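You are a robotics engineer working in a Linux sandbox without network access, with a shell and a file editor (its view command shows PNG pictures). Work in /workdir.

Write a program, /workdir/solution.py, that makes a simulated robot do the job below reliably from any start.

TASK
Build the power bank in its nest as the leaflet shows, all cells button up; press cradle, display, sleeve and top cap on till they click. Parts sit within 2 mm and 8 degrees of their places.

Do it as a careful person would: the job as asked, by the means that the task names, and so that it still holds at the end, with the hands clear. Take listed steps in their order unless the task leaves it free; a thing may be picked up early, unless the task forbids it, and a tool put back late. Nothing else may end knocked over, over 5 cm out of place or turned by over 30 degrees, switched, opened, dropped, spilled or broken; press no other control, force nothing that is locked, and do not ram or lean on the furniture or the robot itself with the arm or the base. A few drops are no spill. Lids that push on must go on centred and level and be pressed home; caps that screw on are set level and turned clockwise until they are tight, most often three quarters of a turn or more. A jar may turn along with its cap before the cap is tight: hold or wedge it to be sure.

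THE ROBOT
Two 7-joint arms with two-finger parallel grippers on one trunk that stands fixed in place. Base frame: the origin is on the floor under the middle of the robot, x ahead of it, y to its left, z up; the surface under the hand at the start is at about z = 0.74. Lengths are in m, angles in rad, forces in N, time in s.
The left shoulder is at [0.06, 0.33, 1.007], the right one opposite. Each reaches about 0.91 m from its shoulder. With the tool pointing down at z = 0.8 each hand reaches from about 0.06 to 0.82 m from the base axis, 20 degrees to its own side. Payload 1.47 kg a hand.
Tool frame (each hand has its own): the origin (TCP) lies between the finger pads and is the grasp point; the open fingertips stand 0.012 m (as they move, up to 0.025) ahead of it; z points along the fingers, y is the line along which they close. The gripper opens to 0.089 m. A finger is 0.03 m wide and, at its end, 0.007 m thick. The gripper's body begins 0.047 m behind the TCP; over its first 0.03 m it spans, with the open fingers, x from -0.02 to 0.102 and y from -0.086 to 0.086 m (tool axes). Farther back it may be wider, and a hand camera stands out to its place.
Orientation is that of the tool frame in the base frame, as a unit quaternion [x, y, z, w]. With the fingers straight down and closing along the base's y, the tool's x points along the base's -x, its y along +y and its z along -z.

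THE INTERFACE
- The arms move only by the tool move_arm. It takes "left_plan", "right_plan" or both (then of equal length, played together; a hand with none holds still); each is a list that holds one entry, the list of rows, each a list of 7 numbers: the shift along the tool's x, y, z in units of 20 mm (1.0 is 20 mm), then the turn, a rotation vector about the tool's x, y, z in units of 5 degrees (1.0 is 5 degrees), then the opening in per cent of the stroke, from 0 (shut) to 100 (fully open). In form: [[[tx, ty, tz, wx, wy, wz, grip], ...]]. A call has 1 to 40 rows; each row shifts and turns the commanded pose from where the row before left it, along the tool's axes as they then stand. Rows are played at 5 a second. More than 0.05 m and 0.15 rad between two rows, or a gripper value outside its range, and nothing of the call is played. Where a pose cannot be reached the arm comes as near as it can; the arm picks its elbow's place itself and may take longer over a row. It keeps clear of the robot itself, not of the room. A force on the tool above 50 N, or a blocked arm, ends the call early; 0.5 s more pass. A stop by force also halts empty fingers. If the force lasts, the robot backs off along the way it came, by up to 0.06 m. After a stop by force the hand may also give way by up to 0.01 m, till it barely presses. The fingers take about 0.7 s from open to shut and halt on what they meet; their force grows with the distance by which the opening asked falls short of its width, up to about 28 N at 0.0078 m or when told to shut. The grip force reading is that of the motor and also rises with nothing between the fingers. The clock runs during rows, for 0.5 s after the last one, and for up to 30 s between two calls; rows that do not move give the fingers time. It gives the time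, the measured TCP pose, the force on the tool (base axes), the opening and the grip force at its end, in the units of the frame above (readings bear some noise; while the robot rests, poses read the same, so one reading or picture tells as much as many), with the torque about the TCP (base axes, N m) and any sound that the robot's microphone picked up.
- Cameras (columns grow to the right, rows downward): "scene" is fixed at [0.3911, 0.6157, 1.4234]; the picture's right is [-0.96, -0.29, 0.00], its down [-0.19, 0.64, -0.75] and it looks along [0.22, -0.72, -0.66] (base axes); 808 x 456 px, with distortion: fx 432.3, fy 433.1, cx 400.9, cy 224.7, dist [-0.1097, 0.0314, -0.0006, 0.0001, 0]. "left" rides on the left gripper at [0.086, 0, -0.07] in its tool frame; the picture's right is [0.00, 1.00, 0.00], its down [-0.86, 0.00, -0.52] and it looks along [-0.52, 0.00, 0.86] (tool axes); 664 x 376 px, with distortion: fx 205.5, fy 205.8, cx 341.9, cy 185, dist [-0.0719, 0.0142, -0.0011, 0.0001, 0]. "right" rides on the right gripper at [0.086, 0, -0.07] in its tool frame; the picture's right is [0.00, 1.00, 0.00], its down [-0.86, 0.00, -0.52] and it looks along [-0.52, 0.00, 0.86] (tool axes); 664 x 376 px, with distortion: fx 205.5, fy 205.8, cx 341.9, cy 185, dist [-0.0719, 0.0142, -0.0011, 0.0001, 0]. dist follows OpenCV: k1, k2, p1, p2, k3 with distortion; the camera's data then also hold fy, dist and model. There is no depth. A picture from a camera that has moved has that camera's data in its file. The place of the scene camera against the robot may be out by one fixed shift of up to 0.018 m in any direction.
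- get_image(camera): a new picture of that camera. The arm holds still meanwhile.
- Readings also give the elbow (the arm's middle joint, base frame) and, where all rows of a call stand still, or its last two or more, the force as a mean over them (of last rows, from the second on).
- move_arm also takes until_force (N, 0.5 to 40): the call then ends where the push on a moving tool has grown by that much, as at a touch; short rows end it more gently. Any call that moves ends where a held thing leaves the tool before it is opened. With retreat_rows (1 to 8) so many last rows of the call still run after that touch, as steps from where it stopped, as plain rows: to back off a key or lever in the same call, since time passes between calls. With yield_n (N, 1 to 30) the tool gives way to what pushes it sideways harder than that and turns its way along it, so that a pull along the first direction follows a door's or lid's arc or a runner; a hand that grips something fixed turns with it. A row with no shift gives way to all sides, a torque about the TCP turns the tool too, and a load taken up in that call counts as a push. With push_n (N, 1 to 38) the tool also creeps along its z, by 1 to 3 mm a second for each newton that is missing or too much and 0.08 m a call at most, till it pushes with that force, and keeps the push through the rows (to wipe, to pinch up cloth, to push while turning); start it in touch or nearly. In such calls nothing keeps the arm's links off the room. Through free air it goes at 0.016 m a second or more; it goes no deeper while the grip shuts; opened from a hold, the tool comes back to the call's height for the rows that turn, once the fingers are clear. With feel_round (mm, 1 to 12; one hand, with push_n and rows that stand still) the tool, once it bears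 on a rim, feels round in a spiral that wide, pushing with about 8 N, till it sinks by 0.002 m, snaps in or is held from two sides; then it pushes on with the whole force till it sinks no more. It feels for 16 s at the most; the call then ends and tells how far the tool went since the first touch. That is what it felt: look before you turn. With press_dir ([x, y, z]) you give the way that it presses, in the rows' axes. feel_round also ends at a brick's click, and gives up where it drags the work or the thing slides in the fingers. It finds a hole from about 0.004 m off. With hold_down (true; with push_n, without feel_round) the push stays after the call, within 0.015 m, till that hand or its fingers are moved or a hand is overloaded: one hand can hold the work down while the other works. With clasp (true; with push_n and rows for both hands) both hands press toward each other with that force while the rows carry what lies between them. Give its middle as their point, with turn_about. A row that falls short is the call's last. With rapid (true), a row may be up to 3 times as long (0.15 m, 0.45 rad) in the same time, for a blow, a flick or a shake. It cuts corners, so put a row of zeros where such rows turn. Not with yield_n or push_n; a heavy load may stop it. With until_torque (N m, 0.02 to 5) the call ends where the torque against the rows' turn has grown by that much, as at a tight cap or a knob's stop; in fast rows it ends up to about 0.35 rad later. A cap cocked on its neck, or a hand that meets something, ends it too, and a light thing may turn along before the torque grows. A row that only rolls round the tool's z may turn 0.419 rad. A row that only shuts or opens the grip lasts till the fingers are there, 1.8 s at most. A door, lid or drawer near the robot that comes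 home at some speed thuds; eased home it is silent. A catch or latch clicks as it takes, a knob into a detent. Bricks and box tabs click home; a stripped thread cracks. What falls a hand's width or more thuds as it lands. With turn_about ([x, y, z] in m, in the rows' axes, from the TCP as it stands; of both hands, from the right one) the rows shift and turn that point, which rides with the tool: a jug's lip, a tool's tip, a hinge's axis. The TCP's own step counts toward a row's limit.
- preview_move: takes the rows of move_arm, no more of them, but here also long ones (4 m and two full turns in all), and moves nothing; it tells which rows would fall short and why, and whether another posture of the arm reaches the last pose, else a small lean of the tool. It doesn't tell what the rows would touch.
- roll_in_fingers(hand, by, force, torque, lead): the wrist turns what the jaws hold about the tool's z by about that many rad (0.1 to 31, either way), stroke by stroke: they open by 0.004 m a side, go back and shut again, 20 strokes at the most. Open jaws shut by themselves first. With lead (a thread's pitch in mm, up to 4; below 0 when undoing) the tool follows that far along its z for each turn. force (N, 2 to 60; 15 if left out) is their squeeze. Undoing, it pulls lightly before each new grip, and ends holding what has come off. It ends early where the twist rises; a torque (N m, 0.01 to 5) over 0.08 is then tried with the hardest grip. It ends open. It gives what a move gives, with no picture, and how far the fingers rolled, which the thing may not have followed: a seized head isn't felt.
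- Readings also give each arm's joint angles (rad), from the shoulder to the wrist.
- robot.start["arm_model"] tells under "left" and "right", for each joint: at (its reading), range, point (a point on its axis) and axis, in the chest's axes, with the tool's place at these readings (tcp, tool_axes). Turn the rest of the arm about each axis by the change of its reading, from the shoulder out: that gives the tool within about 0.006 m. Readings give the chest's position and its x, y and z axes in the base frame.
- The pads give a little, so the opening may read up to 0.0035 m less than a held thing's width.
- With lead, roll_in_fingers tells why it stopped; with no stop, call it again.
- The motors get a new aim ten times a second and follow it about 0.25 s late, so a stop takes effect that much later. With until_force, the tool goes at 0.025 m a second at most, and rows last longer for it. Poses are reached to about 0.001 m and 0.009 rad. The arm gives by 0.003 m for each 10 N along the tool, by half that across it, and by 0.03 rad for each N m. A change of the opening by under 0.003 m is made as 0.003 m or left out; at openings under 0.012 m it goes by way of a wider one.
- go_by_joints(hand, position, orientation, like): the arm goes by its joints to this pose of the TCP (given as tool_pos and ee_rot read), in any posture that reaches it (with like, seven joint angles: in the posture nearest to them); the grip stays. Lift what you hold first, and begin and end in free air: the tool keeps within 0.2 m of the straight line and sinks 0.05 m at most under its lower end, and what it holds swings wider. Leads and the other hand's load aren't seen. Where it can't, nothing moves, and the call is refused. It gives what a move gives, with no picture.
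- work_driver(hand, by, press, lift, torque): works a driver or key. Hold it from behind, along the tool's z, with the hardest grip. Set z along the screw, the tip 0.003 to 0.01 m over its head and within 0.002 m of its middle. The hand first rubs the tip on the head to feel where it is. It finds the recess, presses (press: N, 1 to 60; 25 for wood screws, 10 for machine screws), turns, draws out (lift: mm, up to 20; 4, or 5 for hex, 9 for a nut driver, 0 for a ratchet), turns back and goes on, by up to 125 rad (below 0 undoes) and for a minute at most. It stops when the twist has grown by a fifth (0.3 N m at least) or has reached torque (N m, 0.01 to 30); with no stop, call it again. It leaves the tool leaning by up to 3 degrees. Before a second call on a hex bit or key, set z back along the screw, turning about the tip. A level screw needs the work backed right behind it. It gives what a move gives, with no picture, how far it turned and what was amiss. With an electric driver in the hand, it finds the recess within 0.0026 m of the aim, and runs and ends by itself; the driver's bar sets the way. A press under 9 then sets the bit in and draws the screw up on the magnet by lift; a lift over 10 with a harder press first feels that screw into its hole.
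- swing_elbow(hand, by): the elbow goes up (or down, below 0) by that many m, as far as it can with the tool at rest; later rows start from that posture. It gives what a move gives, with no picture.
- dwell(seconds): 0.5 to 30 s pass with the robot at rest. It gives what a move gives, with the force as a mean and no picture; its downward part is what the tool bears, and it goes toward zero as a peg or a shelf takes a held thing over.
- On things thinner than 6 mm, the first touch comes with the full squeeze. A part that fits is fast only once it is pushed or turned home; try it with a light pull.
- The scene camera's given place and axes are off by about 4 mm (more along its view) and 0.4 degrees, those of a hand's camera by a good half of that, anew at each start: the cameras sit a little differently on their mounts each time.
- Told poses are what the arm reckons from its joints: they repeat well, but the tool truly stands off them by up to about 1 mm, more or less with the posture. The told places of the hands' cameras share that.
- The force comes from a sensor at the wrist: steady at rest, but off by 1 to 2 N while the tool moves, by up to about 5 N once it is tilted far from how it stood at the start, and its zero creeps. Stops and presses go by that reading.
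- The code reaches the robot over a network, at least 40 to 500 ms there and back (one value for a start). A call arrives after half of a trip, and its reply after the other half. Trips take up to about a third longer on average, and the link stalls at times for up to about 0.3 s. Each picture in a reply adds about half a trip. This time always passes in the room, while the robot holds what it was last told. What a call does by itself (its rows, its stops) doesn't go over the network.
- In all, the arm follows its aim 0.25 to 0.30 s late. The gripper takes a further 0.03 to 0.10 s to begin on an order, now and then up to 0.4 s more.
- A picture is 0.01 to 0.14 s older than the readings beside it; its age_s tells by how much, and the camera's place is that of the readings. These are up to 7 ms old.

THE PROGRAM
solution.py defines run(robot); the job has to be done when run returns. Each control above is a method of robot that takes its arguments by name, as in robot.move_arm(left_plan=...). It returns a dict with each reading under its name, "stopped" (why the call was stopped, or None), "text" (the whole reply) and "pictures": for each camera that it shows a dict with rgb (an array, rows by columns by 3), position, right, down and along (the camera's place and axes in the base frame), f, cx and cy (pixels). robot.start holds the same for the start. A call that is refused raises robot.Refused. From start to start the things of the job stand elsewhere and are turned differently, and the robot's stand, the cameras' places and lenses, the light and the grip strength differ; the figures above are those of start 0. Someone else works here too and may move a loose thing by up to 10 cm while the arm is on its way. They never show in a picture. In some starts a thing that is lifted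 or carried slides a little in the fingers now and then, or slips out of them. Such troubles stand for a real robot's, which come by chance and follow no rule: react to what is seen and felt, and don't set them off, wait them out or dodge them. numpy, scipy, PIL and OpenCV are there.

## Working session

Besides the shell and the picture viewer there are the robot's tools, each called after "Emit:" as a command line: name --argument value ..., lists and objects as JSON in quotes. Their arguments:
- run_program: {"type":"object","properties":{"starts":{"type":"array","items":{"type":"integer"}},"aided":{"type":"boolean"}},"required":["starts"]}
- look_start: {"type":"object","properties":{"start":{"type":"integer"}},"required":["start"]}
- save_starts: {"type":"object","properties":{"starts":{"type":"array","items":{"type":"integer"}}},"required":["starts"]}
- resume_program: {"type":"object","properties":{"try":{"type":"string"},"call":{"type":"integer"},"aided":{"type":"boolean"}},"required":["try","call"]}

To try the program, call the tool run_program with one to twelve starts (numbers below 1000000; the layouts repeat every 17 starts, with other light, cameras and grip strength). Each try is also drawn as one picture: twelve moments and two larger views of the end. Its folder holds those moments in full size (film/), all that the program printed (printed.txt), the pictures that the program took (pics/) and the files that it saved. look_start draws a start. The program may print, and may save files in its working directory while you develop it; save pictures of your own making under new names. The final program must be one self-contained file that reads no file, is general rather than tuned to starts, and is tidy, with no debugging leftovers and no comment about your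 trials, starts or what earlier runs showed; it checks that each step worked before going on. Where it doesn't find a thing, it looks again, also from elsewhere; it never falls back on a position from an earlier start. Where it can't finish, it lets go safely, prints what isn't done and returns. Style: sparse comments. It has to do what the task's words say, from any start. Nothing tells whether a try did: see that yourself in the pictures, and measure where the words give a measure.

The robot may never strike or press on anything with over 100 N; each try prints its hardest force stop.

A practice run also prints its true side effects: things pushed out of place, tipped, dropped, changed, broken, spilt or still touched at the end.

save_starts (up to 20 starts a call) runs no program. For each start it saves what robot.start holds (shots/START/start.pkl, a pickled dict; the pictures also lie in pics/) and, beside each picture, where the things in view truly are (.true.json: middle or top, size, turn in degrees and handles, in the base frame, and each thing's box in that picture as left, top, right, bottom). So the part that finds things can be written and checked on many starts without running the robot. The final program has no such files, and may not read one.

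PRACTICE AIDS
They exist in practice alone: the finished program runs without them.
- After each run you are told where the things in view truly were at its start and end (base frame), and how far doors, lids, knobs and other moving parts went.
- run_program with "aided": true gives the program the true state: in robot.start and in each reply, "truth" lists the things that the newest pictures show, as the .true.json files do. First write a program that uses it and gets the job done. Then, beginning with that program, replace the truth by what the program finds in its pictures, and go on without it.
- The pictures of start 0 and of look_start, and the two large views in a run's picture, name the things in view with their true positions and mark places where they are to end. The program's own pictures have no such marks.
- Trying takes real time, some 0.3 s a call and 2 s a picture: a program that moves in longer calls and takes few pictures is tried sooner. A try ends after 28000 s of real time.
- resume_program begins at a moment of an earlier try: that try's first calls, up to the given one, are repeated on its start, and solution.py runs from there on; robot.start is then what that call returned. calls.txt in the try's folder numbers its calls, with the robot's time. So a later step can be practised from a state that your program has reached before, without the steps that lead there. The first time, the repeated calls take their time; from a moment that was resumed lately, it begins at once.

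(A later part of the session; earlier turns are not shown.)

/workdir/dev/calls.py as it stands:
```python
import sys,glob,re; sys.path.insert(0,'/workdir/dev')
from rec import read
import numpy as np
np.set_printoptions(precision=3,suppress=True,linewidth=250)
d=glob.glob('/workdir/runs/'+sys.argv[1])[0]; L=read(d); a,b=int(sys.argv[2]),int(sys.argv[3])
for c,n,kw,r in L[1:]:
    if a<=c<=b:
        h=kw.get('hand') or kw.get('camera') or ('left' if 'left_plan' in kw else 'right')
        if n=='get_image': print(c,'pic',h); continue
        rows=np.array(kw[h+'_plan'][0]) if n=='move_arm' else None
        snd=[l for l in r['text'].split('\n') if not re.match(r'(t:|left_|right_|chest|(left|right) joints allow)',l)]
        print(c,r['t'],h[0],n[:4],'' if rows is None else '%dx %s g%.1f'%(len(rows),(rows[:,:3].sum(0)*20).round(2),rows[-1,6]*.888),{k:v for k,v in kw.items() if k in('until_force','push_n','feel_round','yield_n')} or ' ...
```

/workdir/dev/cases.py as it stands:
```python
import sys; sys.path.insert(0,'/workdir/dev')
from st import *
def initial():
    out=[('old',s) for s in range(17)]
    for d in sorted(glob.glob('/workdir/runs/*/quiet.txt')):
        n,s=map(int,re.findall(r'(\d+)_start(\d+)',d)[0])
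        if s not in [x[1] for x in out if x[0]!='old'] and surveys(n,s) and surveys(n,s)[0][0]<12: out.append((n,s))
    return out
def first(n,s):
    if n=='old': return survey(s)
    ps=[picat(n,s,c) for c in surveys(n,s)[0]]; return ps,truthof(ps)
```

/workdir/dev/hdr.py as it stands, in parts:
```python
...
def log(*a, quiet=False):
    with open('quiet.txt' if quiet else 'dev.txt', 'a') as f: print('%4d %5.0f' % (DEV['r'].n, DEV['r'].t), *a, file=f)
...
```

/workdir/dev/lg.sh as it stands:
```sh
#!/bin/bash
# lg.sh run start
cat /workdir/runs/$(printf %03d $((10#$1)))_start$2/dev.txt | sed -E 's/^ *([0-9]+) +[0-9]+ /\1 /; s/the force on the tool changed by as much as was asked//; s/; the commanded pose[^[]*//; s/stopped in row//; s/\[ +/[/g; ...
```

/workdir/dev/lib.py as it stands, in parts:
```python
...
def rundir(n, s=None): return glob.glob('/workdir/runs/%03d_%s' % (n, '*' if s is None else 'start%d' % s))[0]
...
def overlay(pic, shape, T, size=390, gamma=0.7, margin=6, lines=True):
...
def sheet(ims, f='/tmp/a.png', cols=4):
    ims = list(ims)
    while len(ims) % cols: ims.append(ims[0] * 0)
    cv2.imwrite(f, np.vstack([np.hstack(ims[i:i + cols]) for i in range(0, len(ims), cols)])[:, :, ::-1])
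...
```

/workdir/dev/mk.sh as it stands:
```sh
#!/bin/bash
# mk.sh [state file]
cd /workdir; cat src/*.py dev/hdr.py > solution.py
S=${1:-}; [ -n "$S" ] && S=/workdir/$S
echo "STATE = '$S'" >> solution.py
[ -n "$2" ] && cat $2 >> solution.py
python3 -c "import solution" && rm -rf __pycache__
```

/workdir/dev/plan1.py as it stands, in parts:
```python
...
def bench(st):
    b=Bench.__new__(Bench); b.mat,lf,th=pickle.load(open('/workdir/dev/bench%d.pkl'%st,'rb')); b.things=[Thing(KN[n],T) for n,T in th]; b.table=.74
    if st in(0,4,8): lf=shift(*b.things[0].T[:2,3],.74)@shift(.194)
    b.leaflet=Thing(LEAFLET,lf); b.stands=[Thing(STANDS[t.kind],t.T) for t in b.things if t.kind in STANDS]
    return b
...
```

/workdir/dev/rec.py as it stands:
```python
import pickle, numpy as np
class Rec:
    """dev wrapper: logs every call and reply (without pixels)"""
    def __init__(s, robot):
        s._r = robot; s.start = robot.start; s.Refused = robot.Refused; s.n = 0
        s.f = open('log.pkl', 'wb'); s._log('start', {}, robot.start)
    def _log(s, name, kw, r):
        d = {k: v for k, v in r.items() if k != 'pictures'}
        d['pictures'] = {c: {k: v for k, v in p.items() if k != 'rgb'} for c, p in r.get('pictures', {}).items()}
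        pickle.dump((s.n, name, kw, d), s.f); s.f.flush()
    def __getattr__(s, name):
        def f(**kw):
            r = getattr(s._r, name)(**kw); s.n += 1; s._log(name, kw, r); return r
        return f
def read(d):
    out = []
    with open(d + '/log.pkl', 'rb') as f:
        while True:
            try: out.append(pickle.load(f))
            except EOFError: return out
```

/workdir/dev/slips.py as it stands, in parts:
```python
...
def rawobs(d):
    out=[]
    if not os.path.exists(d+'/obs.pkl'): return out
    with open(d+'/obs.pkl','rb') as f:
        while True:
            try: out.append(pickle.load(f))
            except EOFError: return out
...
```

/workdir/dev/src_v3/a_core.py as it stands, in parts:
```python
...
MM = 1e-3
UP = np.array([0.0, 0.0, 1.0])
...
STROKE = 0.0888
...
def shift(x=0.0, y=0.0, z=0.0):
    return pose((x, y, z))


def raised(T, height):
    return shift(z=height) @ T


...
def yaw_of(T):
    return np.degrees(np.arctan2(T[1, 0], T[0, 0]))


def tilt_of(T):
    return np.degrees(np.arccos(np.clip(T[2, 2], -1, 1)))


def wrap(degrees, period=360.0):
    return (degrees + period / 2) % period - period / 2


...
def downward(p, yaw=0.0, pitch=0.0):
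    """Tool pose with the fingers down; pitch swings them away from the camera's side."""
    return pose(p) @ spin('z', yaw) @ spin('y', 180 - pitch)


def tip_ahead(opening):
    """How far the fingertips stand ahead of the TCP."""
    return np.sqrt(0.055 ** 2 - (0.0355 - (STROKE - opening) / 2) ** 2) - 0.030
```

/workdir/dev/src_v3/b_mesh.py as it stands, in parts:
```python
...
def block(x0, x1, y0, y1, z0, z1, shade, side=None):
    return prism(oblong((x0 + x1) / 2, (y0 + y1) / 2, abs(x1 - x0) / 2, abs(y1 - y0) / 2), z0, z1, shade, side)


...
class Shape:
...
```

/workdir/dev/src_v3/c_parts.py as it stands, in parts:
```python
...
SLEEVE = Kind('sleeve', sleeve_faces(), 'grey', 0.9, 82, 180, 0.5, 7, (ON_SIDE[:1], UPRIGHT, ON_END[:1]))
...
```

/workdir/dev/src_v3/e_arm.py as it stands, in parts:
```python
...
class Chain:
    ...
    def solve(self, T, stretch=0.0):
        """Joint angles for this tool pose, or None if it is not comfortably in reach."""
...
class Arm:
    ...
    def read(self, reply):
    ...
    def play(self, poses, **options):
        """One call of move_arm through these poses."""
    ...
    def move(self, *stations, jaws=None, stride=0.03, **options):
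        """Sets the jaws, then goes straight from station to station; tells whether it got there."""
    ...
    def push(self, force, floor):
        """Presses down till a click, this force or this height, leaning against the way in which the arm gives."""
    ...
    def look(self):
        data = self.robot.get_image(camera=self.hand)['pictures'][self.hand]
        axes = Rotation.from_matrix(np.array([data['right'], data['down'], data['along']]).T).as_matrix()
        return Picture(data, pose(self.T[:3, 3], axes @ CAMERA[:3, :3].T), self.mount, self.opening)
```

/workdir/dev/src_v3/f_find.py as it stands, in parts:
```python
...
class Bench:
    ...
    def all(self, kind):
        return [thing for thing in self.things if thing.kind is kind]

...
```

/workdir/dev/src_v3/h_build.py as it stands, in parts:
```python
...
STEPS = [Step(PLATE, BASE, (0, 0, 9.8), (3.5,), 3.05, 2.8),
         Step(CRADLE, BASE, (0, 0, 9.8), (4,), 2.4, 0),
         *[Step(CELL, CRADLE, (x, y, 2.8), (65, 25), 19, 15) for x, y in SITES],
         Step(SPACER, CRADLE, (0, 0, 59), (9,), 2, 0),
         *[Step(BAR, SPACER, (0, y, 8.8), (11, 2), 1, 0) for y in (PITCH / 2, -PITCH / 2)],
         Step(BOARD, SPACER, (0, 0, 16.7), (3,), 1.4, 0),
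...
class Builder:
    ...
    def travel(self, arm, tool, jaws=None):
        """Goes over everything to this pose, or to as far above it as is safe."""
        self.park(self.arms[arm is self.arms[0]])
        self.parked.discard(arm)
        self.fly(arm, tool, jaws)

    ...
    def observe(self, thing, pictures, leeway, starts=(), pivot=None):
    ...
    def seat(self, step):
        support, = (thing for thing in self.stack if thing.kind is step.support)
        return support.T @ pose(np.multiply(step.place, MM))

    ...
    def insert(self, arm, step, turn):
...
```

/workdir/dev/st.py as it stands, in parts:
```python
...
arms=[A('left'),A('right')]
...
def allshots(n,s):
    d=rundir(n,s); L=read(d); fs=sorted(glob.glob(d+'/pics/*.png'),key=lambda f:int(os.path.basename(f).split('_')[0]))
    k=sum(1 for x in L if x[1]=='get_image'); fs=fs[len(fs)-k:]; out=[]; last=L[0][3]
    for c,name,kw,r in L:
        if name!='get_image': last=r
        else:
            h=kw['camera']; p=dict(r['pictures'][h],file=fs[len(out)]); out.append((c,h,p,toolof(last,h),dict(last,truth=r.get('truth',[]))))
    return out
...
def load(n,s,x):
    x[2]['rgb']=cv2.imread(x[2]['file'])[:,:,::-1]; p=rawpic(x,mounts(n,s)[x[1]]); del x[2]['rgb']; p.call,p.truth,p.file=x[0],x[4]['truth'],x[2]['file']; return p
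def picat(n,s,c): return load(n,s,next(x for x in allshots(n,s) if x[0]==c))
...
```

View /tmp/leaf2.png

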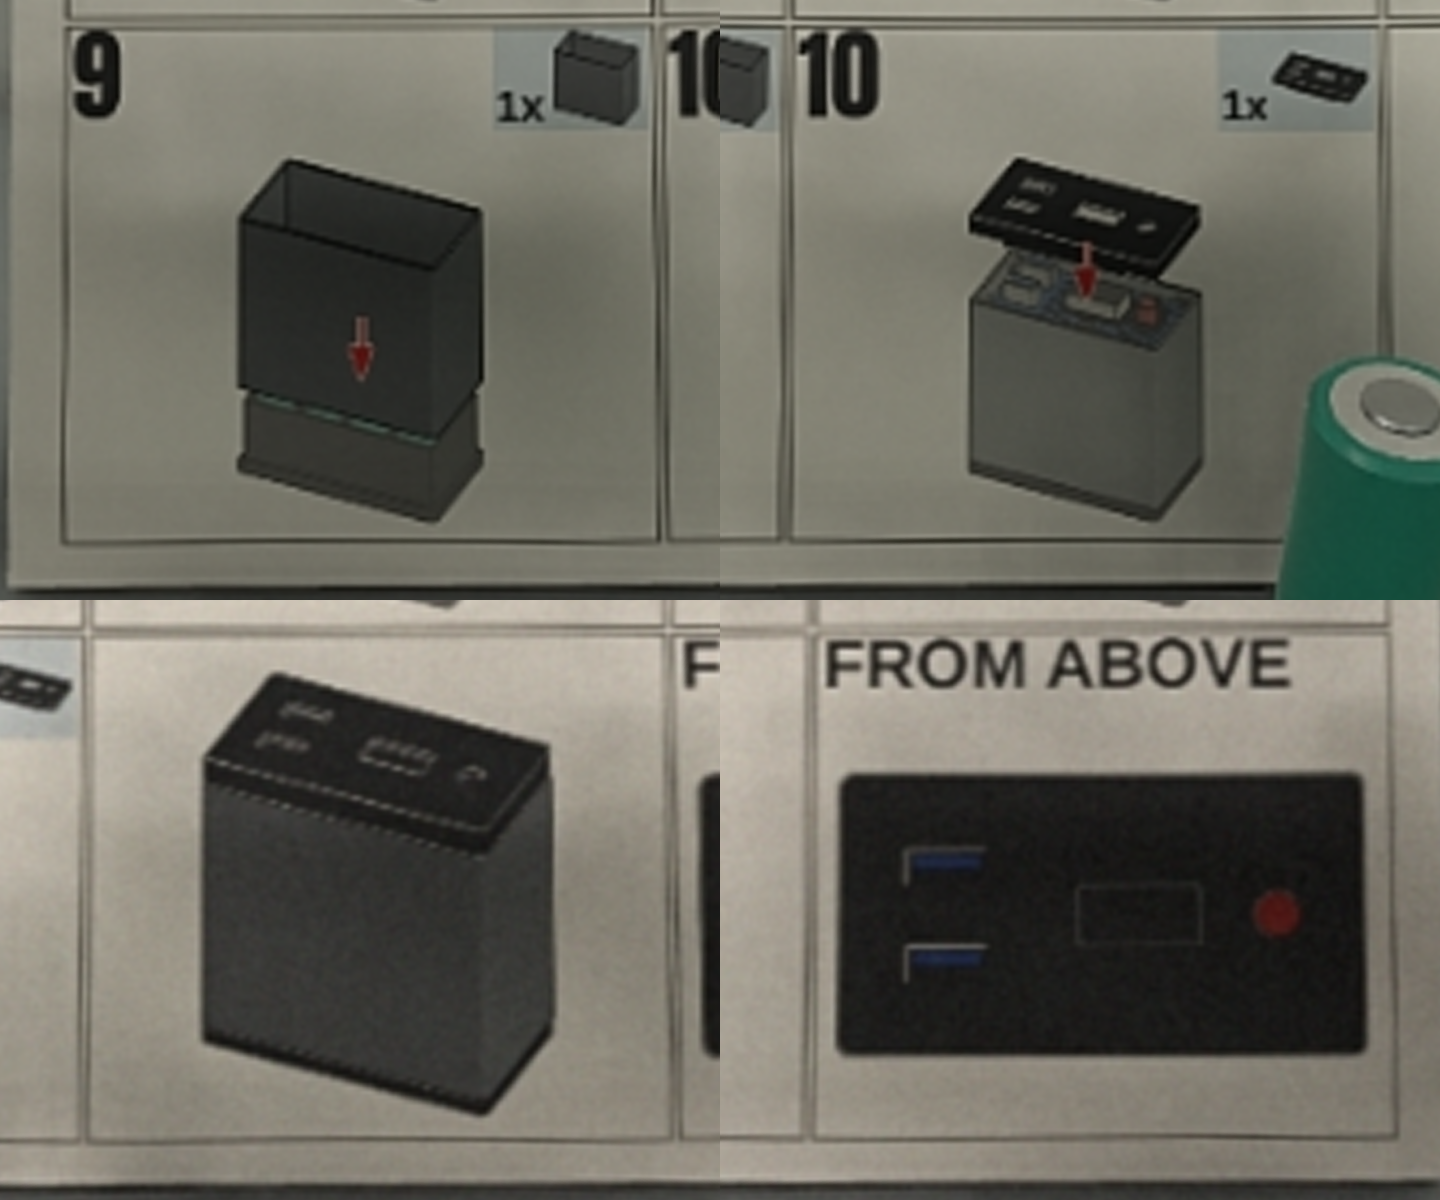

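```bash
cd /workdir && ls runs/017_start15 | grep -v state | head -20; ls runs/017_start15/film | head -30; ls runs/017_start15/pics | head -8; grep -l sleeve runs/017_start15/*/*.json | head; python3 - <<'EOF'
import sys; sys.path.insert(0,'/workdir/dev')
from st import *
for s in (12,15,0,2,3):
    L=read(rundir(17,s)); print(s, sorted({t['name'] for c,name,kw,r in L for t in r.get('truth',[])}), max(len(r.get('truth',[])) for c,name,kw,r in L))
for s in range(17):
    for f in glob.glob('/workdir/shots/%d/**/*.true.json'%s,recursive=True):
        d=json.load(open(f)); d=d if isinstance(d,list) else d.get('things',d)
        for t in d:
            if 'sleeve' in t['name']: print(s,os.path.basename(f),{k:v for k,v in t.items() if k not in('name','size','box')})
EOF
```

```text
calls.txt
dev.txt
film
film.png
log.pkl
obs.pkl
pics
printed.txt
quiet.txt
solution.py
00_0s.png
01_62s.png
02_87s.png
03_123s.png
04_177s.png
05_235s.png
06_331s.png
07_417s.png
08_574s.png
09_870s.png
10_990s.png
11_1112s.png
000_left.json
000_left.png
000_right.json
000_right.png
000_scene.json
000_scene.png
006_left.json
006_left.png
12 ['cell cradle', 'cell spacer', 'charge display', 'charging board', 'contact bar', 'contact plate', 'lithium cell', 'power button cap'] 16
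15 ['cell cradle', 'cell spacer', 'charge display', 'charging board', 'contact bar', 'contact plate', 'lithium cell', 'power button cap'] 16
0 ['cell cradle', 'cell spacer', 'charge display', 'charging board', 'contact bar', 'contact plate', 'lithium cell', 'power button cap'] 16
2 ['cell cradle', 'cell spacer', 'charge display', 'charging board', 'contact bar', 'contact plate', 'lithium cell', 'power button cap'] 16
3 ['cell cradle', 'cell spacer', 'charge display', 'charging board', 'contact bar', 'contact plate', 'lithium cell', 'metal sleeve', 'power bank base', 'power button cap', 'top cap'] 16
5 000_scene.true.json {'centre': [0.446, -0.134, 0.769], 'yaw': -14.0, 'tilt': 90, 'foot_top_z': [0.746, 0.793]}
5 000_right.true.json {'centre': [0.446, -0.134, 0.769], 'yaw': -14.0, 'tilt': 90, 'foot_top_z': [0.746, 0.793]}
5 000_left.true.json {'centre': [0.446, -0.134, 0.769], 'yaw': -14.0, 'tilt': 90, 'foot_top_z': [0.746, 0.793]}
13 000_scene.true.json {'centre': [0.457, -0.186, 0.767], 'yaw': 85.0, 'tilt': 85, 'foot_top_z': [0.74, 0.794]}
13 000_right.true.json {'centre': [0.457, -0.186, 0.767], 'yaw': 85.0, 'tilt': 85, 'foot_top_z': [0.74, 0.794]}
13 000_left.true.json {'centre': [0.457, -0.186, 0.767], 'yaw': 85.0, 'tilt': 85, 'foot_top_z': [0.74, 0.794]}
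16 000_scene.true.json {'centre': [0.544, -0.244, 0.769], 'yaw': 12.0, 'tilt': 90, 'foot_top_z': [0.746, 0.793]}
16 000_right.true.json {'centre': [0.544, -0.244, 0.769], 'yaw': 12.0, 'tilt': 90, 'foot_top_z': [0.746, 0.793]}
16 000_left.true.json {'centre': [0.544, -0.244, 0.769], 'yaw': 12.0, 'tilt': 90, 'foot_top_z': [0.746, 0.793]}
```

```bash
cd /workdir && python3 - <<'EOF'
import sys; sys.path.insert(0,'/workdir/dev')
from st import *
for n,s,c,yaw in ((17,13,333,85),(17,8,361,57),(17,3,675,-139),(15,9,None,2)):
    o=[o for o in rawobs(rundir(n,s)) if o['kind']=='sleeve' and o['who']=='sight' and tilt_of(o['T'])>45][-1]
    print(n,s,o['call'],'my x yaw',round(yaw_of(o['T'])),'true',yaw,'my top end points at',round(wrap(np.degrees(np.arctan2(o['T'][1,2],o['T'][0,2]))-yaw)))
EOF
python3 dev/calls.py 017_start15 375 379 | cut -c1-130
cat > dev/exp2.py <<'EOF'
def build(self):
    arm = self.arms[1]; arm.aim, arm.jaws = arm.T.copy(), arm.opening
    step = STEPS[16]; sl, = self.bench.all(SLEEVE); sl.T = self.seat(step)
    opening = 0.046
    tool = downward(sl.top + tip_ahead(opening) * UP, yaw_of(self.nest.T) + 90 + 90 * arm.side - 30)
    self.travel(arm, tool, opening); arm.look()
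    arm.move(raised(tool, -0.004), stride=2 * MM, until_force=3)
    log('TOUCH', (arm.T[:3, 3] - tool[:3, 3]) / MM, arm.force)
    arm.push(30, tool[2, 3] - 3 * MM)
    if not arm.clicks:
        arm.play([arm.aim] * 25, push_n=38); log('push_n', (arm.T[:3, 3] - tool[:3, 3]) / MM, arm.force, arm.opening, arm.stopped, arm.clicks)
    if not arm.clicks:
        arm.push(44, tool[2, 3] - 3 * MM)
Builder.build = build
EOF
dev/mk.sh runs/017_start15/state351.pkl dev/exp2.py
```

```text
17 13 333 my x yaw 85 true 85 my top end points at -90
17 8 361 my x yaw 57 true 57 my top end points at -90
17 3 788 my x yaw -175 true -139 my top end points at -131
15 9 650 my x yaw 3 true 2 my top end points at -89
375 608.7 r move 1x [-0.88 -1.01  4.02] g37.8  [569.8  63.7 835.5] [1.7, 1.5, 24.0] w46.7  
376 609.7 r move 2x [  4.15   5.45 -19.5 ] g37.8  [569.3  63.4 835. ] [0.6, 1.8, 2.1] w46.7  
377 611.7 r move 6x [  0.18  -0.04 -51.87] g50.7  [569.   62.9 884.6] [-0.2, -0.6, 0.4] w50.8  
378 613.5 r move 5x [ 0.34 -0.47  0.13] g39.0  [568.9  63.2 884.7] [-0.2, -0.6, 0.4] w38.7  
379 617.0 r move 15x [ 0.    0.   29.83] g39.0 {'until_force': 3} [569.1  63.4 862. ] [-0.7, -0.4, 1.3] w38.7  stopped in row 14 (
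```

Emit:
resume_program --try "017_start15" --call 377 --aided true

```text
start 15: the program ran to its end; ended at 641 s after 19 calls; force stops 0; side effects: none; picture: runs/018_start15/film.png
truly, at the start (base frame, m): contact plate middle [0.495, 0.195, 0.755], turned -90.0 degrees; lithium cell middle [0.554, -0.087, 0.778], turned 111.0 degrees; lithium cell middle [0.692, 0.014, 0.778], turned 92.0 degrees; lithium cell middle [0.562, -0.051, 0.778], turned 162.0 degrees; lithium cell middle [0.739, -0.176, 0.778], turned -146.0 degrees; lithium cell middle [0.59, -0.089, 0.778], turned 86.0 degrees; lithium cell middle [0.731, -0.029, 0.778], turned 20.0 degrees; lithium cell middle [0.629, 0.1, 0.778], turned 104.0 degrees; lithium cell middle [0.647, -0.199, 0.778], turned -46.0 degrees; cell spacer middle [0.712, 0.144, 0.756], turned -71.0 degrees; contact bar middle [0.485, 0.32, 0.758], turned -90.0 degrees; contact bar middle [0.53, 0.32, 0.758], turned -90.0 degrees; charging board middle [0.6, 0.32, 0.76], turned -90.0 degrees; power button cap middle [0.727, 0.067, 0.751], turned 55.0 degrees; cell cradle middle [0.57, 0.195, 0.76], turned -90.0 degrees; charge display middle [0.72, 0.367, 0.751], turned 115.0 degrees
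truly, at the end (base frame, m): contact plate middle [0.569, 0.065, 0.76], turned -92.0 degrees; lithium cell middle [0.584, 0.075, 0.793], turned 156.0 degrees; lithium cell middle [0.585, 0.095, 0.793], turned -115.0 degrees; lithium cell middle [0.582, 0.034, 0.792], turned -159.0 degrees; lithium cell middle [0.563, 0.055, 0.795], turned 133.0 degrees; lithium cell middle [0.564, 0.096, 0.795], turned 133.0 degrees; lithium cell middle [0.562, 0.035, 0.794], turned -1.0 degrees; cell spacer middle [0.577, 0.065, 0.827], turned -93.0 degrees; contact bar middle [0.567, 0.065, 0.831], turned -93.0 degrees; contact bar middle [0.588, 0.064, 0.829], turned -93.0 degrees; charging board middle [0.578, 0.065, 0.84], turned -93.0 degrees; cell cradle middle [0.571, 0.065, 0.773], turned -92.0 degrees; charge display middle [0.578, 0.059, 0.84], turned 87.0 degrees; metal sleeve middle [0.574, 0.065, 0.799], turned 87.0 degrees; top cap middle [0.46, -0.117, 0.752], turned -27.0 degrees; power bank base middle [0.569, 0.066, 0.758], turned -92.0 degrees
not done: sleeve, top cap
```

```bash
cd /workdir && W=170 dev/lg.sh 18 15; python3 dev/calls.py 018_start15 378 400 | cut -c1-170;  python3 - <<'EOF'
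import sys; sys.path.insert(0,'/workdir/dev')
from st import *
o=[o for o in rawobs(rundir(17,3)) if o['call']==675][-1]
print('my x yaw',round(yaw_of(o['T'])),'my top end points at',round(wrap(np.degrees(np.arctan2(o['T'][1,2],o['T'][0,2]))+139)))
EOF
```

```text
355 TOUCH [0.43 0.32 0.38] [-0.4 -0.6 1.4]
356 push [570. 65.4 3.18] 0.0 [-0.3 -0.6 5.4] 0 
357 push [569.9 65.4 2.98] 0.2 [-0.9 -1. 9.8] 0 
358 push [569.8 65.4 2.88] 0.2 [1.1 0.7 13.1] 0 
359 push [569. 65.7 1.38] 0.3 [-2.2 -0.7 19.5] 0 
360 push [569.5 65.6 2.78] 0.5 [-1.1 0. 22.5] 0 
361 push [569.2 65.7 2.58] 0.5 [-0.3 0.4 26.5] 0 
362 push [569. 65.9 1.58] 0.2 [-1.9 -1.4 30.4] 0 
364 push_n [6.63 6.22 -2.22] [-5. -4.3 37.6] 0.052 0
365 push [575. 71.1 0.28] 3.2 [-4.8 -3.4 41.6] 0 
366 push [575. 70.8 5.28] 3.3 [-4.1 -3.9 8.5] 0 1 (right hand): the arm was blocked
370 END cpu 1
my x yaw 13 my top end points at 62
```

```bash
cd /workdir && cat > /tmp/t1.py <<'EOF'
import sys; sys.path.insert(0,'/workdir/dev')
from cases import *
ims=[]
for s,cs in ((12,(377,394)),(13,(333,347)),(8,(361,378)),(15,(337,354)),(0,(345,359)),(2,(378,395))):
    O=rawobs(rundir(17,s))
    for c in cs:
        o=[o for o in O if o['call']==c][-1]
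        if c==cs[0]: c=max(x[0] for x in allshots(17,s) if x[0]<c)
        ims.append(overlay(picat(17,s,c),SLEEVE.shape,o['T'],lines=False,gamma=.8,margin=3))
sheet(ims)
EOF
python3 /tmp/t1.py
```

```text
(no output)
```

View /tmp/a.png

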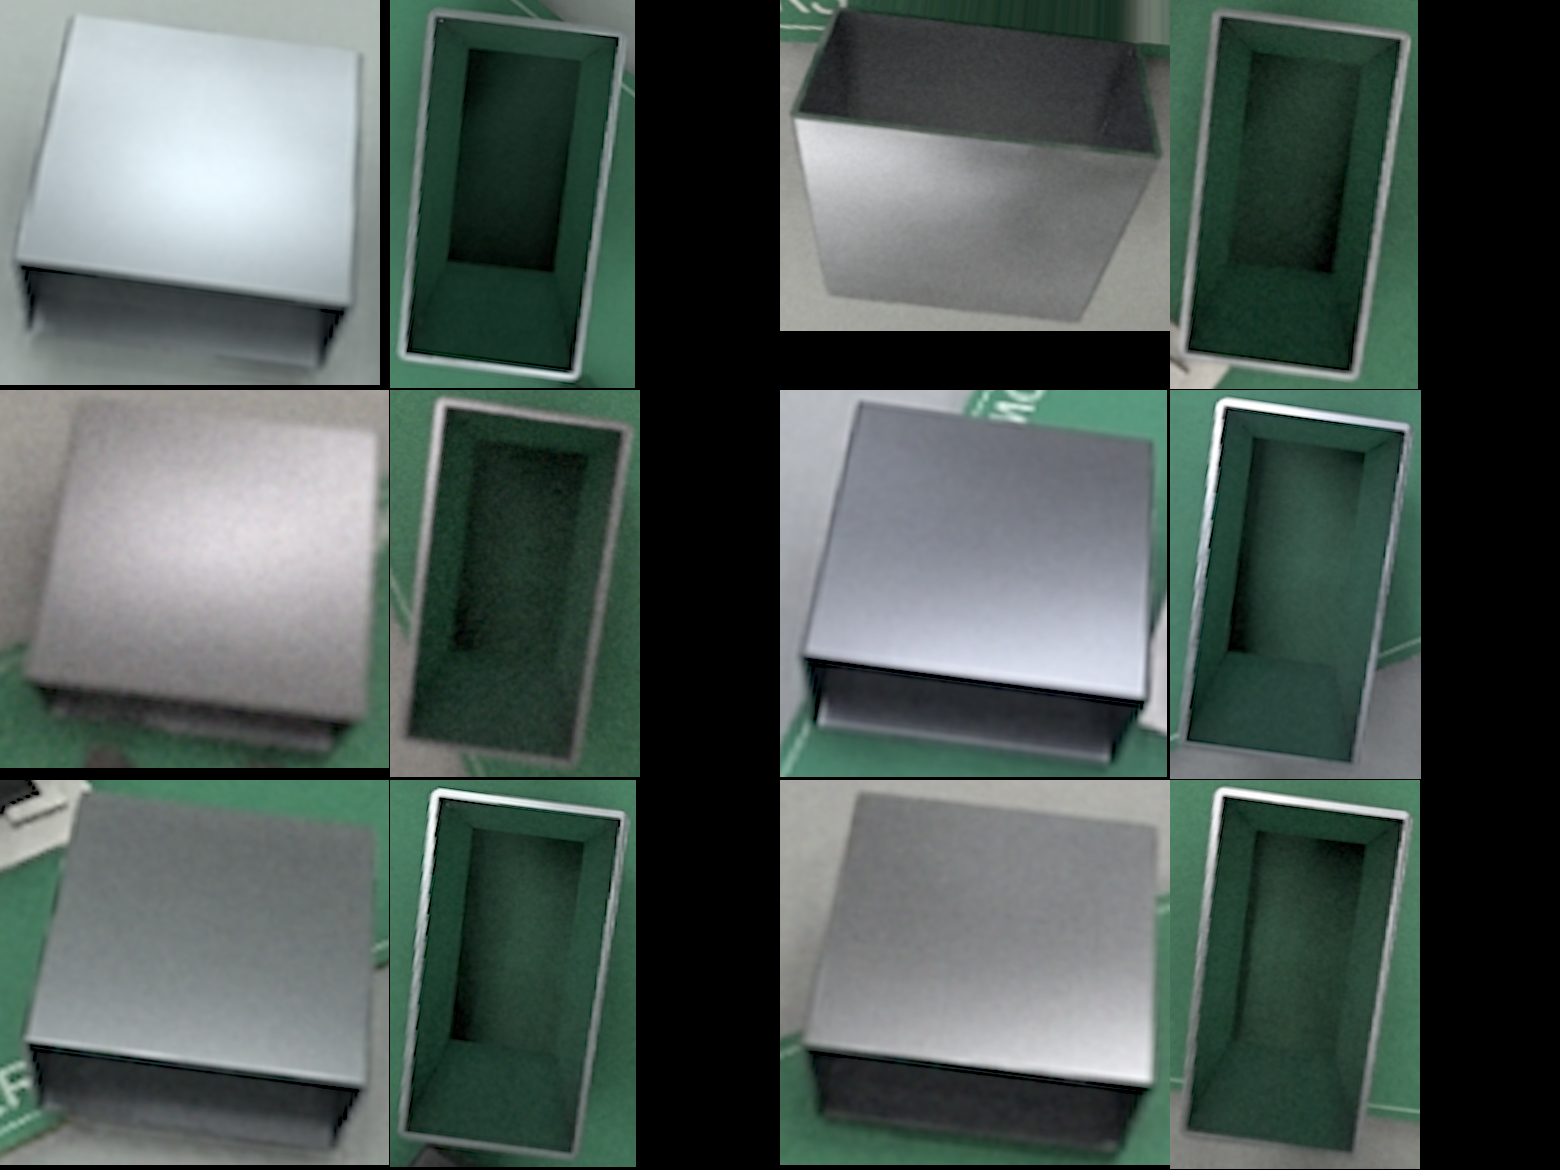

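```bash
cd /workdir && cat > /tmp/t1.py <<'EOF'
import sys; sys.path.insert(0,'/workdir/dev')
from cases import *
ims=[]
for n,s in ((17,12),(17,13),(17,8),(15,9),(17,15),(17,0),(17,2),(17,3)):
    O=[o for o in rawobs(rundir(n,s)) if o['kind']=='sleeve']
    o=[o for o in O if o['who']=='pick' and tilt_of(o['T'])<10][0]
    ims.append(overlay(picat(n,s,o['call']),Shape(block(-44,44,-24,24,80,82,'a')),o['T'],lines=False,gamma=.9,margin=3,size=600)[:,:400])
sheet(ims)
EOF
python3 /tmp/t1.py
```

```text
Traceback (most recent call last):
  File "/tmp/t1.py", line 6, in <module>
    o=[o for o in O if o['who']=='pick' and tilt_of(o['T'])<10][0]
      ~~~~~~~~~~~~~~~~~~~~~~~~~~~~~~~~~~~~~~~~~~~~~~~~~~~~~~~~~^^^
IndexError: list index out of range
```

View /tmp/a.png

```text
The path /tmp/a.png does not exist. Please provide a valid path.
```

```bash
cd /workdir && sed -i "s/o\['who'\]=='pick' and tilt_of(o\['T'\])<10\]\[0\]/o['who']==('pick' if n==17 else 'sight') and tilt_of(o['T'])<10][0]/" /tmp/t1.py && python3 /tmp/t1.py
```

```text
(no output)
```

View /tmp/a.png

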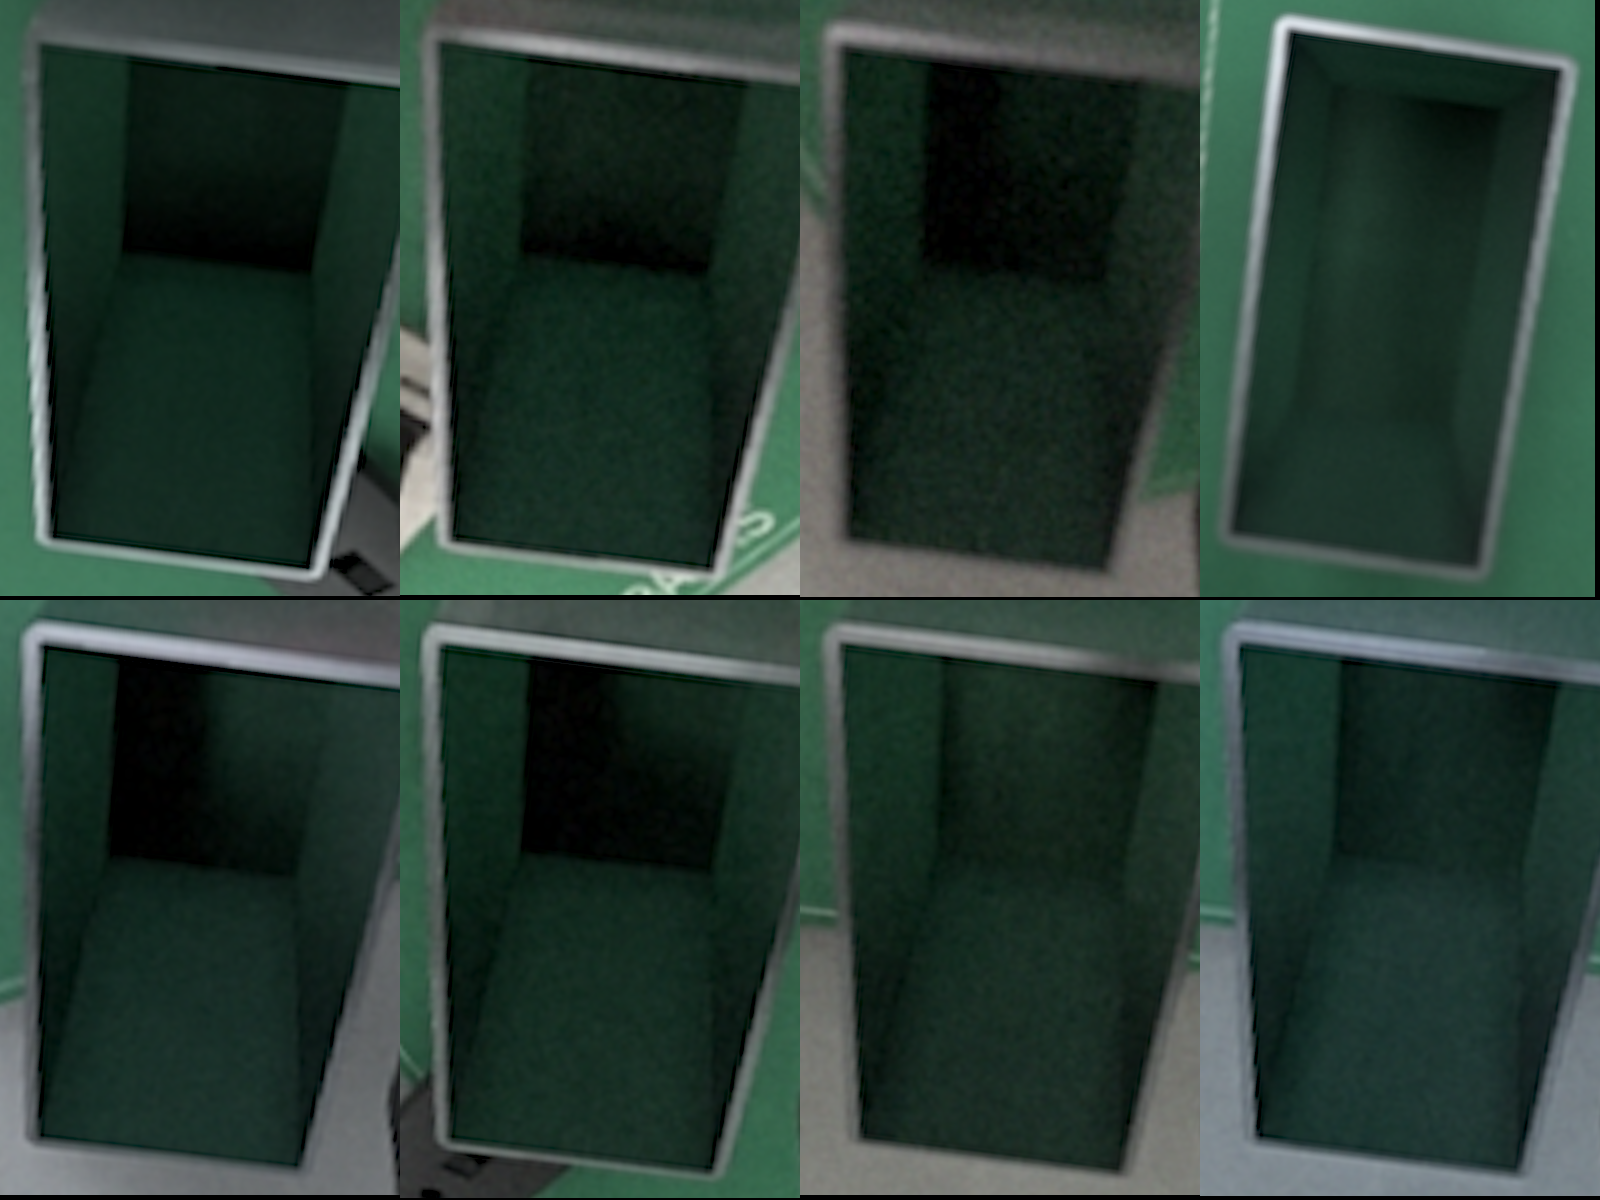

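```bash
cd /workdir && python3 dev/calls.py 017_start8 435 441 | cut -c1-190; for s in 12 13 8; do echo "== $s"; W=125 dev/lg.sh 17 $s | awk '/STEP 16/{f++} f>=2' | grep -vE "sight|last look|grasp" | head -26 | cut -c1-100; done; python3 - <<'EOF'
import sys; sys.path.insert(0,'/workdir/dev')
from st import *
for c,name,kw,r in read(rundir(17,8)):
    if c in (437,439): print(c,[l for l in r['text'].split('\n') if not l.startswith(('left','right','chest','truth'))][:6])
EOF
```

```text
435 859.0 r move 1x [-0.79 -1.49  4.05] g0.0  [616.6 -32.7 871.9] [-1.3, -0.9, 36.3] w0.0  
436 860.1 r move 1x [-0.78 -1.22  4.05] g0.0  [616.4 -32.7 871.8] [-0.6, 0.3, 40.3] w0.0  
437 861.7 r move 1x [-0.47 -1.03  4.04] g0.0  [616.9 -32.7 872.5] [-1.6, -0.5, 3.4] w0.0  stops so far: 1 | stopped in row 1 (right hand): the arm was blocked; the commanded pose is now the 
438 862.8 r move 1x [0. 0. 0.] g0.0  [617.3 -32.5 872.6] [-1.8, -0.6, 2.8] w0.0  stops so far: 1
439 863.9 r move 1x [  0.02   0.27 -17.58] g0.0  [616.5 -33.  888.3] [-0.3, 0.2, -0.2] w0.0  heard: snap | stops so far: 1
440 866.4 r go_b   [ 419.5 -300.2  920.1] [-0.5, -0.1, 0.2] w0.0  stops so far: 1
441 868.7 r move 3x [0. 0. 0.] g88.8  [ 420.  -300.2  920.2] [-0.4, 0.1, 0.0] w88.8  stops so far: 1
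== 12
391 == STEP 16 sleeve cpu 56
399 gripped 46.9 [-0.14 0.14 0.09] [0.7 0.2 0.4]
403 in hand sleeve [0.54 0.55 0.54] [-0.22 -0. 0.23 0.36 0.29 0.03]
403 track spacer 0.5 [0.06 -0.37 0. -0.19] [-0.15 -0.34 -0.28]
405 in hand sleeve [0.63 0.63 0.63] [-0.08 -0.01 0.02 0.03 0.08 -0.04]
406 lower [0.92 -0.27 1.05] [0.5 0. 0.7]
407 push [570.3 15.2 3.85] 0.4 [0.4 -0.8 5.5] 0 
408 push [570.1 15.1 3.75] 0.6 [1.1 0. 9.9] 0 
409 push [570.1 15.2 3.65] 0.5 [0.1 -0.3 14.7] 0 
410 >>> heard: snap
410 push [570.3 14.8 2.75] 0.5 [-0.1 -0.9 17.9] 1 
412 == STEP 17 top cap cpu 57
424 gripped 46.9 [0.36 -0.08 0.61] [0.7 -0.1 0.3]
428 in hand top cap [0.62 0.63 0.63] [-0.14 0.12 -0.06 -0.36 0.64 0.35]
428 track sleeve 0.49 [0.89 0.64 0.02 -0.05] [0.74 0.3 -0.33]
430 in hand top cap [0.61 0.63 0.63] [-0.19 -0.13 0.3 0.49 -0.16 -0.19]
431 lower [0.03 0.54 1.88] [0.6 0.2 0.9]
432 push [570.2 13.6 4.58] 0.5 [0.3 0.4 6.2] 0 
433 push [570.1 13.3 4.48] 0.5 [0.6 -0.2 10.] 0 
434 >>> heard: snap
434 push [570.2 13.7 3.68] 0.4 [2.3 1.6 12.8] 1 
438 END cpu 59
== 13
344 == STEP 16 sleeve cpu 48
352 gripped 46.8 [-0.06 -0.23 0.34] [-0.3 0. -0.1]
356 in hand sleeve [0.53 0.52 0.53] [-0.35 -0.01 0.15 0.24 0.24 -0.02]
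356 track spacer 0.52 [-1.06 -0.39 0. 0.2] [-1.34 0.34 -0.04]
358 in hand sleeve [0.63 0.64 0.63] [-0.27 0. 0.16 -0.09 -0.07 0.01]
359 lower [0.65 -0.15 26.3] [-0.3 -0.1 -0.3]
360 FEEL [0.15 -1.15 0.9] [0.1 -0.3 0.4] ): it sank and bears again, or is held fro
361 push [619.7 -83.8 3.8] 0.5 [-0.5 -0.5 5.4] 0 
362 push [620. -83.7 3.7] 0.3 [-1.5 -1.2 10.4] 0 
363 push [619.8 -83.8 3.6] 0.5 [-0.3 -0.9 15.] 0 
364 push [619.8 -83.9 3.6] 0.5 [0.2 0.1 19.] 0 
365 push [619.8 -83.9 3.4] 0.7 [-1.5 -0.8 23.7] 0 
366 >>> heard: snap
366 push [619.6 -84.2 2.3] 0.7 [0.4 -1.6 26.5] 1 
368 == STEP 17 top cap cpu 50
378 gripped 46.8 [0.18 0.21 -0.] [-0.3 -0.2 0.7]
382 in hand top cap [0.62 0.64 0.64] [-0.61 -0.07 0.36 0.23 -0.11 -0.02]
382 track sleeve 0.49 [0.56 0.59 0.02 -0.07] [-0.78 0.93 -0.11]
384 in hand top cap [0.6 0.6 0.61] [-0.3 0.04 0.37 -0.17 0.52 0.05]
385 lower [0.63 0.56 3.82] [-0.7 0.1 0.2]
386 FEEL [-1.17 -1.24 2.02] [1.2 0.6 0.] ): it sank and bears again, or is held fro
387 push [619. -86.5 4.82] 0.8 [0. 0.1 4.5] 0 
388 push [619.1 -86.5 4.62] 0.7 [-0.5 0.7 9.8] 0 
389 push [618.9 -86.4 4.52] 0.6 [0.9 0.2 13.1] 0 
390 push [618.9 -86.5 4.32] 0.7 [-0.1 0.5 17.8] 0 
391 push [619. -86.5 3.92] 1.0 [-0.8 -0.1 22.2] 0 
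== 8
375 == STEP 16 sleeve cpu 58
385 gripped 46.8 [-0.13 0.03 0.52] [0. 0.1 0.4]
389 in hand sleeve [0.49 0.51 0.51] [0.36 -0.03 0.31 -0.1 0.59 0.16]
389 track spacer 0.52 [-0.24 -0.21 0. 0.27] [0.23 -0.57 0.48]
391 in hand sleeve [0.56 0.57 0.57] [-0.13 0.02 0.13 0.15 0.1 0.05]
392 lower [0.37 -0.62 1.06] [0. 0.6 0.5]
393 push [619.8 -34.3 3.96] 0.5 [1.4 0.8 4.3] 0 
394 push [620. -34.4 3.76] 0.3 [-0.6 0.5 9.7] 0 
395 push [620. -34.5 3.66] 0.4 [0. 0.8 12.8] 0 
396 push [619.8 -34.4 3.46] 0.5 [-0.6 0.4 17.6] 0 
397 >>> heard: snap
397 push [620.3 -34.4 2.56] 0.6 [1.6 1. 20.3] 1 
399 == STEP 17 top cap cpu 59
408 gripped 46.8 [-0.17 -0.36 -0.21] [-0.5 0.4 0.6]
412 in hand top cap [0.51 0.53 0.53] [0.8 0.06 0.23 0.02 0.98 0.15]
412 track sleeve 0.54 [0. -3.85 -0.01 -0.42] [0.27 -4.42 0.06]
414 in hand top cap [0.46 0.46 0.46] [0.58 0.02 0.03 0.05 -0.44 0.02]
415 lower [0.31 0.65 1.8] [-0.3 0.3 0.3]
416 push [616.1 -34.5 4.5] 0.1 [-1. 0.4 4.8] 0 
417 push [615.9 -34.6 4.4] 0.2 [0.7 0.8 7.7] 0 
418 push [616. -34.6 4.4] 0.2 [0.4 0.5 12.6] 0 
419 push [615.9 -34.6 4.4] 0.2 [-0.2 1.1 17.6] 0 
420 push [616. -34.6 4.3] 0.2 [-0.9 0.4 22.1] 0 
421 push [615.7 -34.4 3.9] 0.4 [-1.8 -0.1 27.1] 0 
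422 push [615.8 -34.6 2.] 0.5 [0.2 0.7 28.7] 0 
423 push [615.9 -34.4 -0.3] 0.8 [0.9 0.6 30.2] 0 
437 ['t: 861.7', 'stops so far: 1', 'stopped in row 1 (right hand): the arm was blocked; the commanded pose is now the measured one']
439 ['t: 863.9', 'heard: snap', 'stops so far: 1']
```

```bash
cd /workdir && cat > dev/exp2.py <<'EOF'
def build(self):
    arm = self.arms[1]; arm.aim, arm.jaws = arm.T.copy(), arm.opening
    sl, = self.bench.all(SLEEVE)
    for a in (0, 90, 180, 270):
        for pitch in (10, 0, -10):
            tool = downward(sl.top + 0.045 * UP, yaw_of(sl.T) + a, pitch) @ shift(0.04)
            if arm.chain.solve(tool) is not None:
                self.travel(arm, tool, STROKE); self.observe(sl, [arm.look()], (1, 1, 1, 1, 1, 1)); log('view', a, pitch); break
Builder.build = build
EOF
dev/mk.sh runs/017_start15/state351.pkl dev/exp2.py
```

```text
(no output)
```

Emit:
resume_program --try "017_start15" --call 351 --aided true

```text
start 15: the program ran to its end; ended at 583 s after 15 calls; force stops 0; side effects: none; picture: runs/019_start15/film.png
truly, at the start (base frame, m): contact plate middle [0.495, 0.195, 0.755], turned -90.0 degrees; lithium cell middle [0.554, -0.087, 0.778], turned 111.0 degrees; lithium cell middle [0.692, 0.014, 0.778], turned 92.0 degrees; lithium cell middle [0.562, -0.051, 0.778], turned 162.0 degrees; lithium cell middle [0.739, -0.176, 0.778], turned -146.0 degrees; lithium cell middle [0.59, -0.089, 0.778], turned 86.0 degrees; lithium cell middle [0.731, -0.029, 0.778], turned 20.0 degrees; lithium cell middle [0.629, 0.1, 0.778], turned 104.0 degrees; lithium cell middle [0.647, -0.199, 0.778], turned -46.0 degrees; cell spacer middle [0.712, 0.144, 0.756], turned -71.0 degrees; contact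 bar middle [0.485, 0.32, 0.758], turned -90.0 degrees; contact bar middle [0.53, 0.32, 0.758], turned -90.0 degrees; charging board middle [0.6, 0.32, 0.76], turned -90.0 degrees; power button cap middle [0.727, 0.067, 0.751], turned 55.0 degrees; cell cradle middle [0.57, 0.195, 0.76], turned -90.0 degrees; charge display middle [0.72, 0.367, 0.751], turned 115.0 degrees
truly, at the end (base frame, m): contact plate middle [0.57, 0.064, 0.757], turned -90.0 degrees; lithium cell middle [0.58, 0.075, 0.791], turned 158.0 degrees; lithium cell middle [0.56, 0.075, 0.791], turned 90.0 degrees; lithium cell middle [0.58, 0.096, 0.791], turned -112.0 degrees; lithium cell middle [0.581, 0.034, 0.791], turned -157.0 degrees; lithium cell middle [0.56, 0.055, 0.791], turned 135.0 degrees; lithium cell middle [0.56, 0.095, 0.791], turned 136.0 degrees; lithium cell middle [0.56, 0.034, 0.791], turned 1.0 degrees; cell spacer middle [0.57, 0.064, 0.825], turned -90.0 degrees; contact bar middle [0.56, 0.065, 0.828], turned -90.0 degrees; contact bar middle [0.58, 0.065, 0.828], turned -90.0 degrees; charging board middle [0.571, 0.064, 0.837], turned -89.0 degrees; power button cap middle [0.571, 0.035, 0.838], turned 11.0 degrees; cell cradle middle [0.57, 0.065, 0.77], turned -90.0 degrees; charge display middle [0.571, 0.058, 0.838], turned 91.0 degrees; metal sleeve middle [0.556, -0.219, 0.787], turned 60.0 degrees
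not done: sleeve, top cap
```

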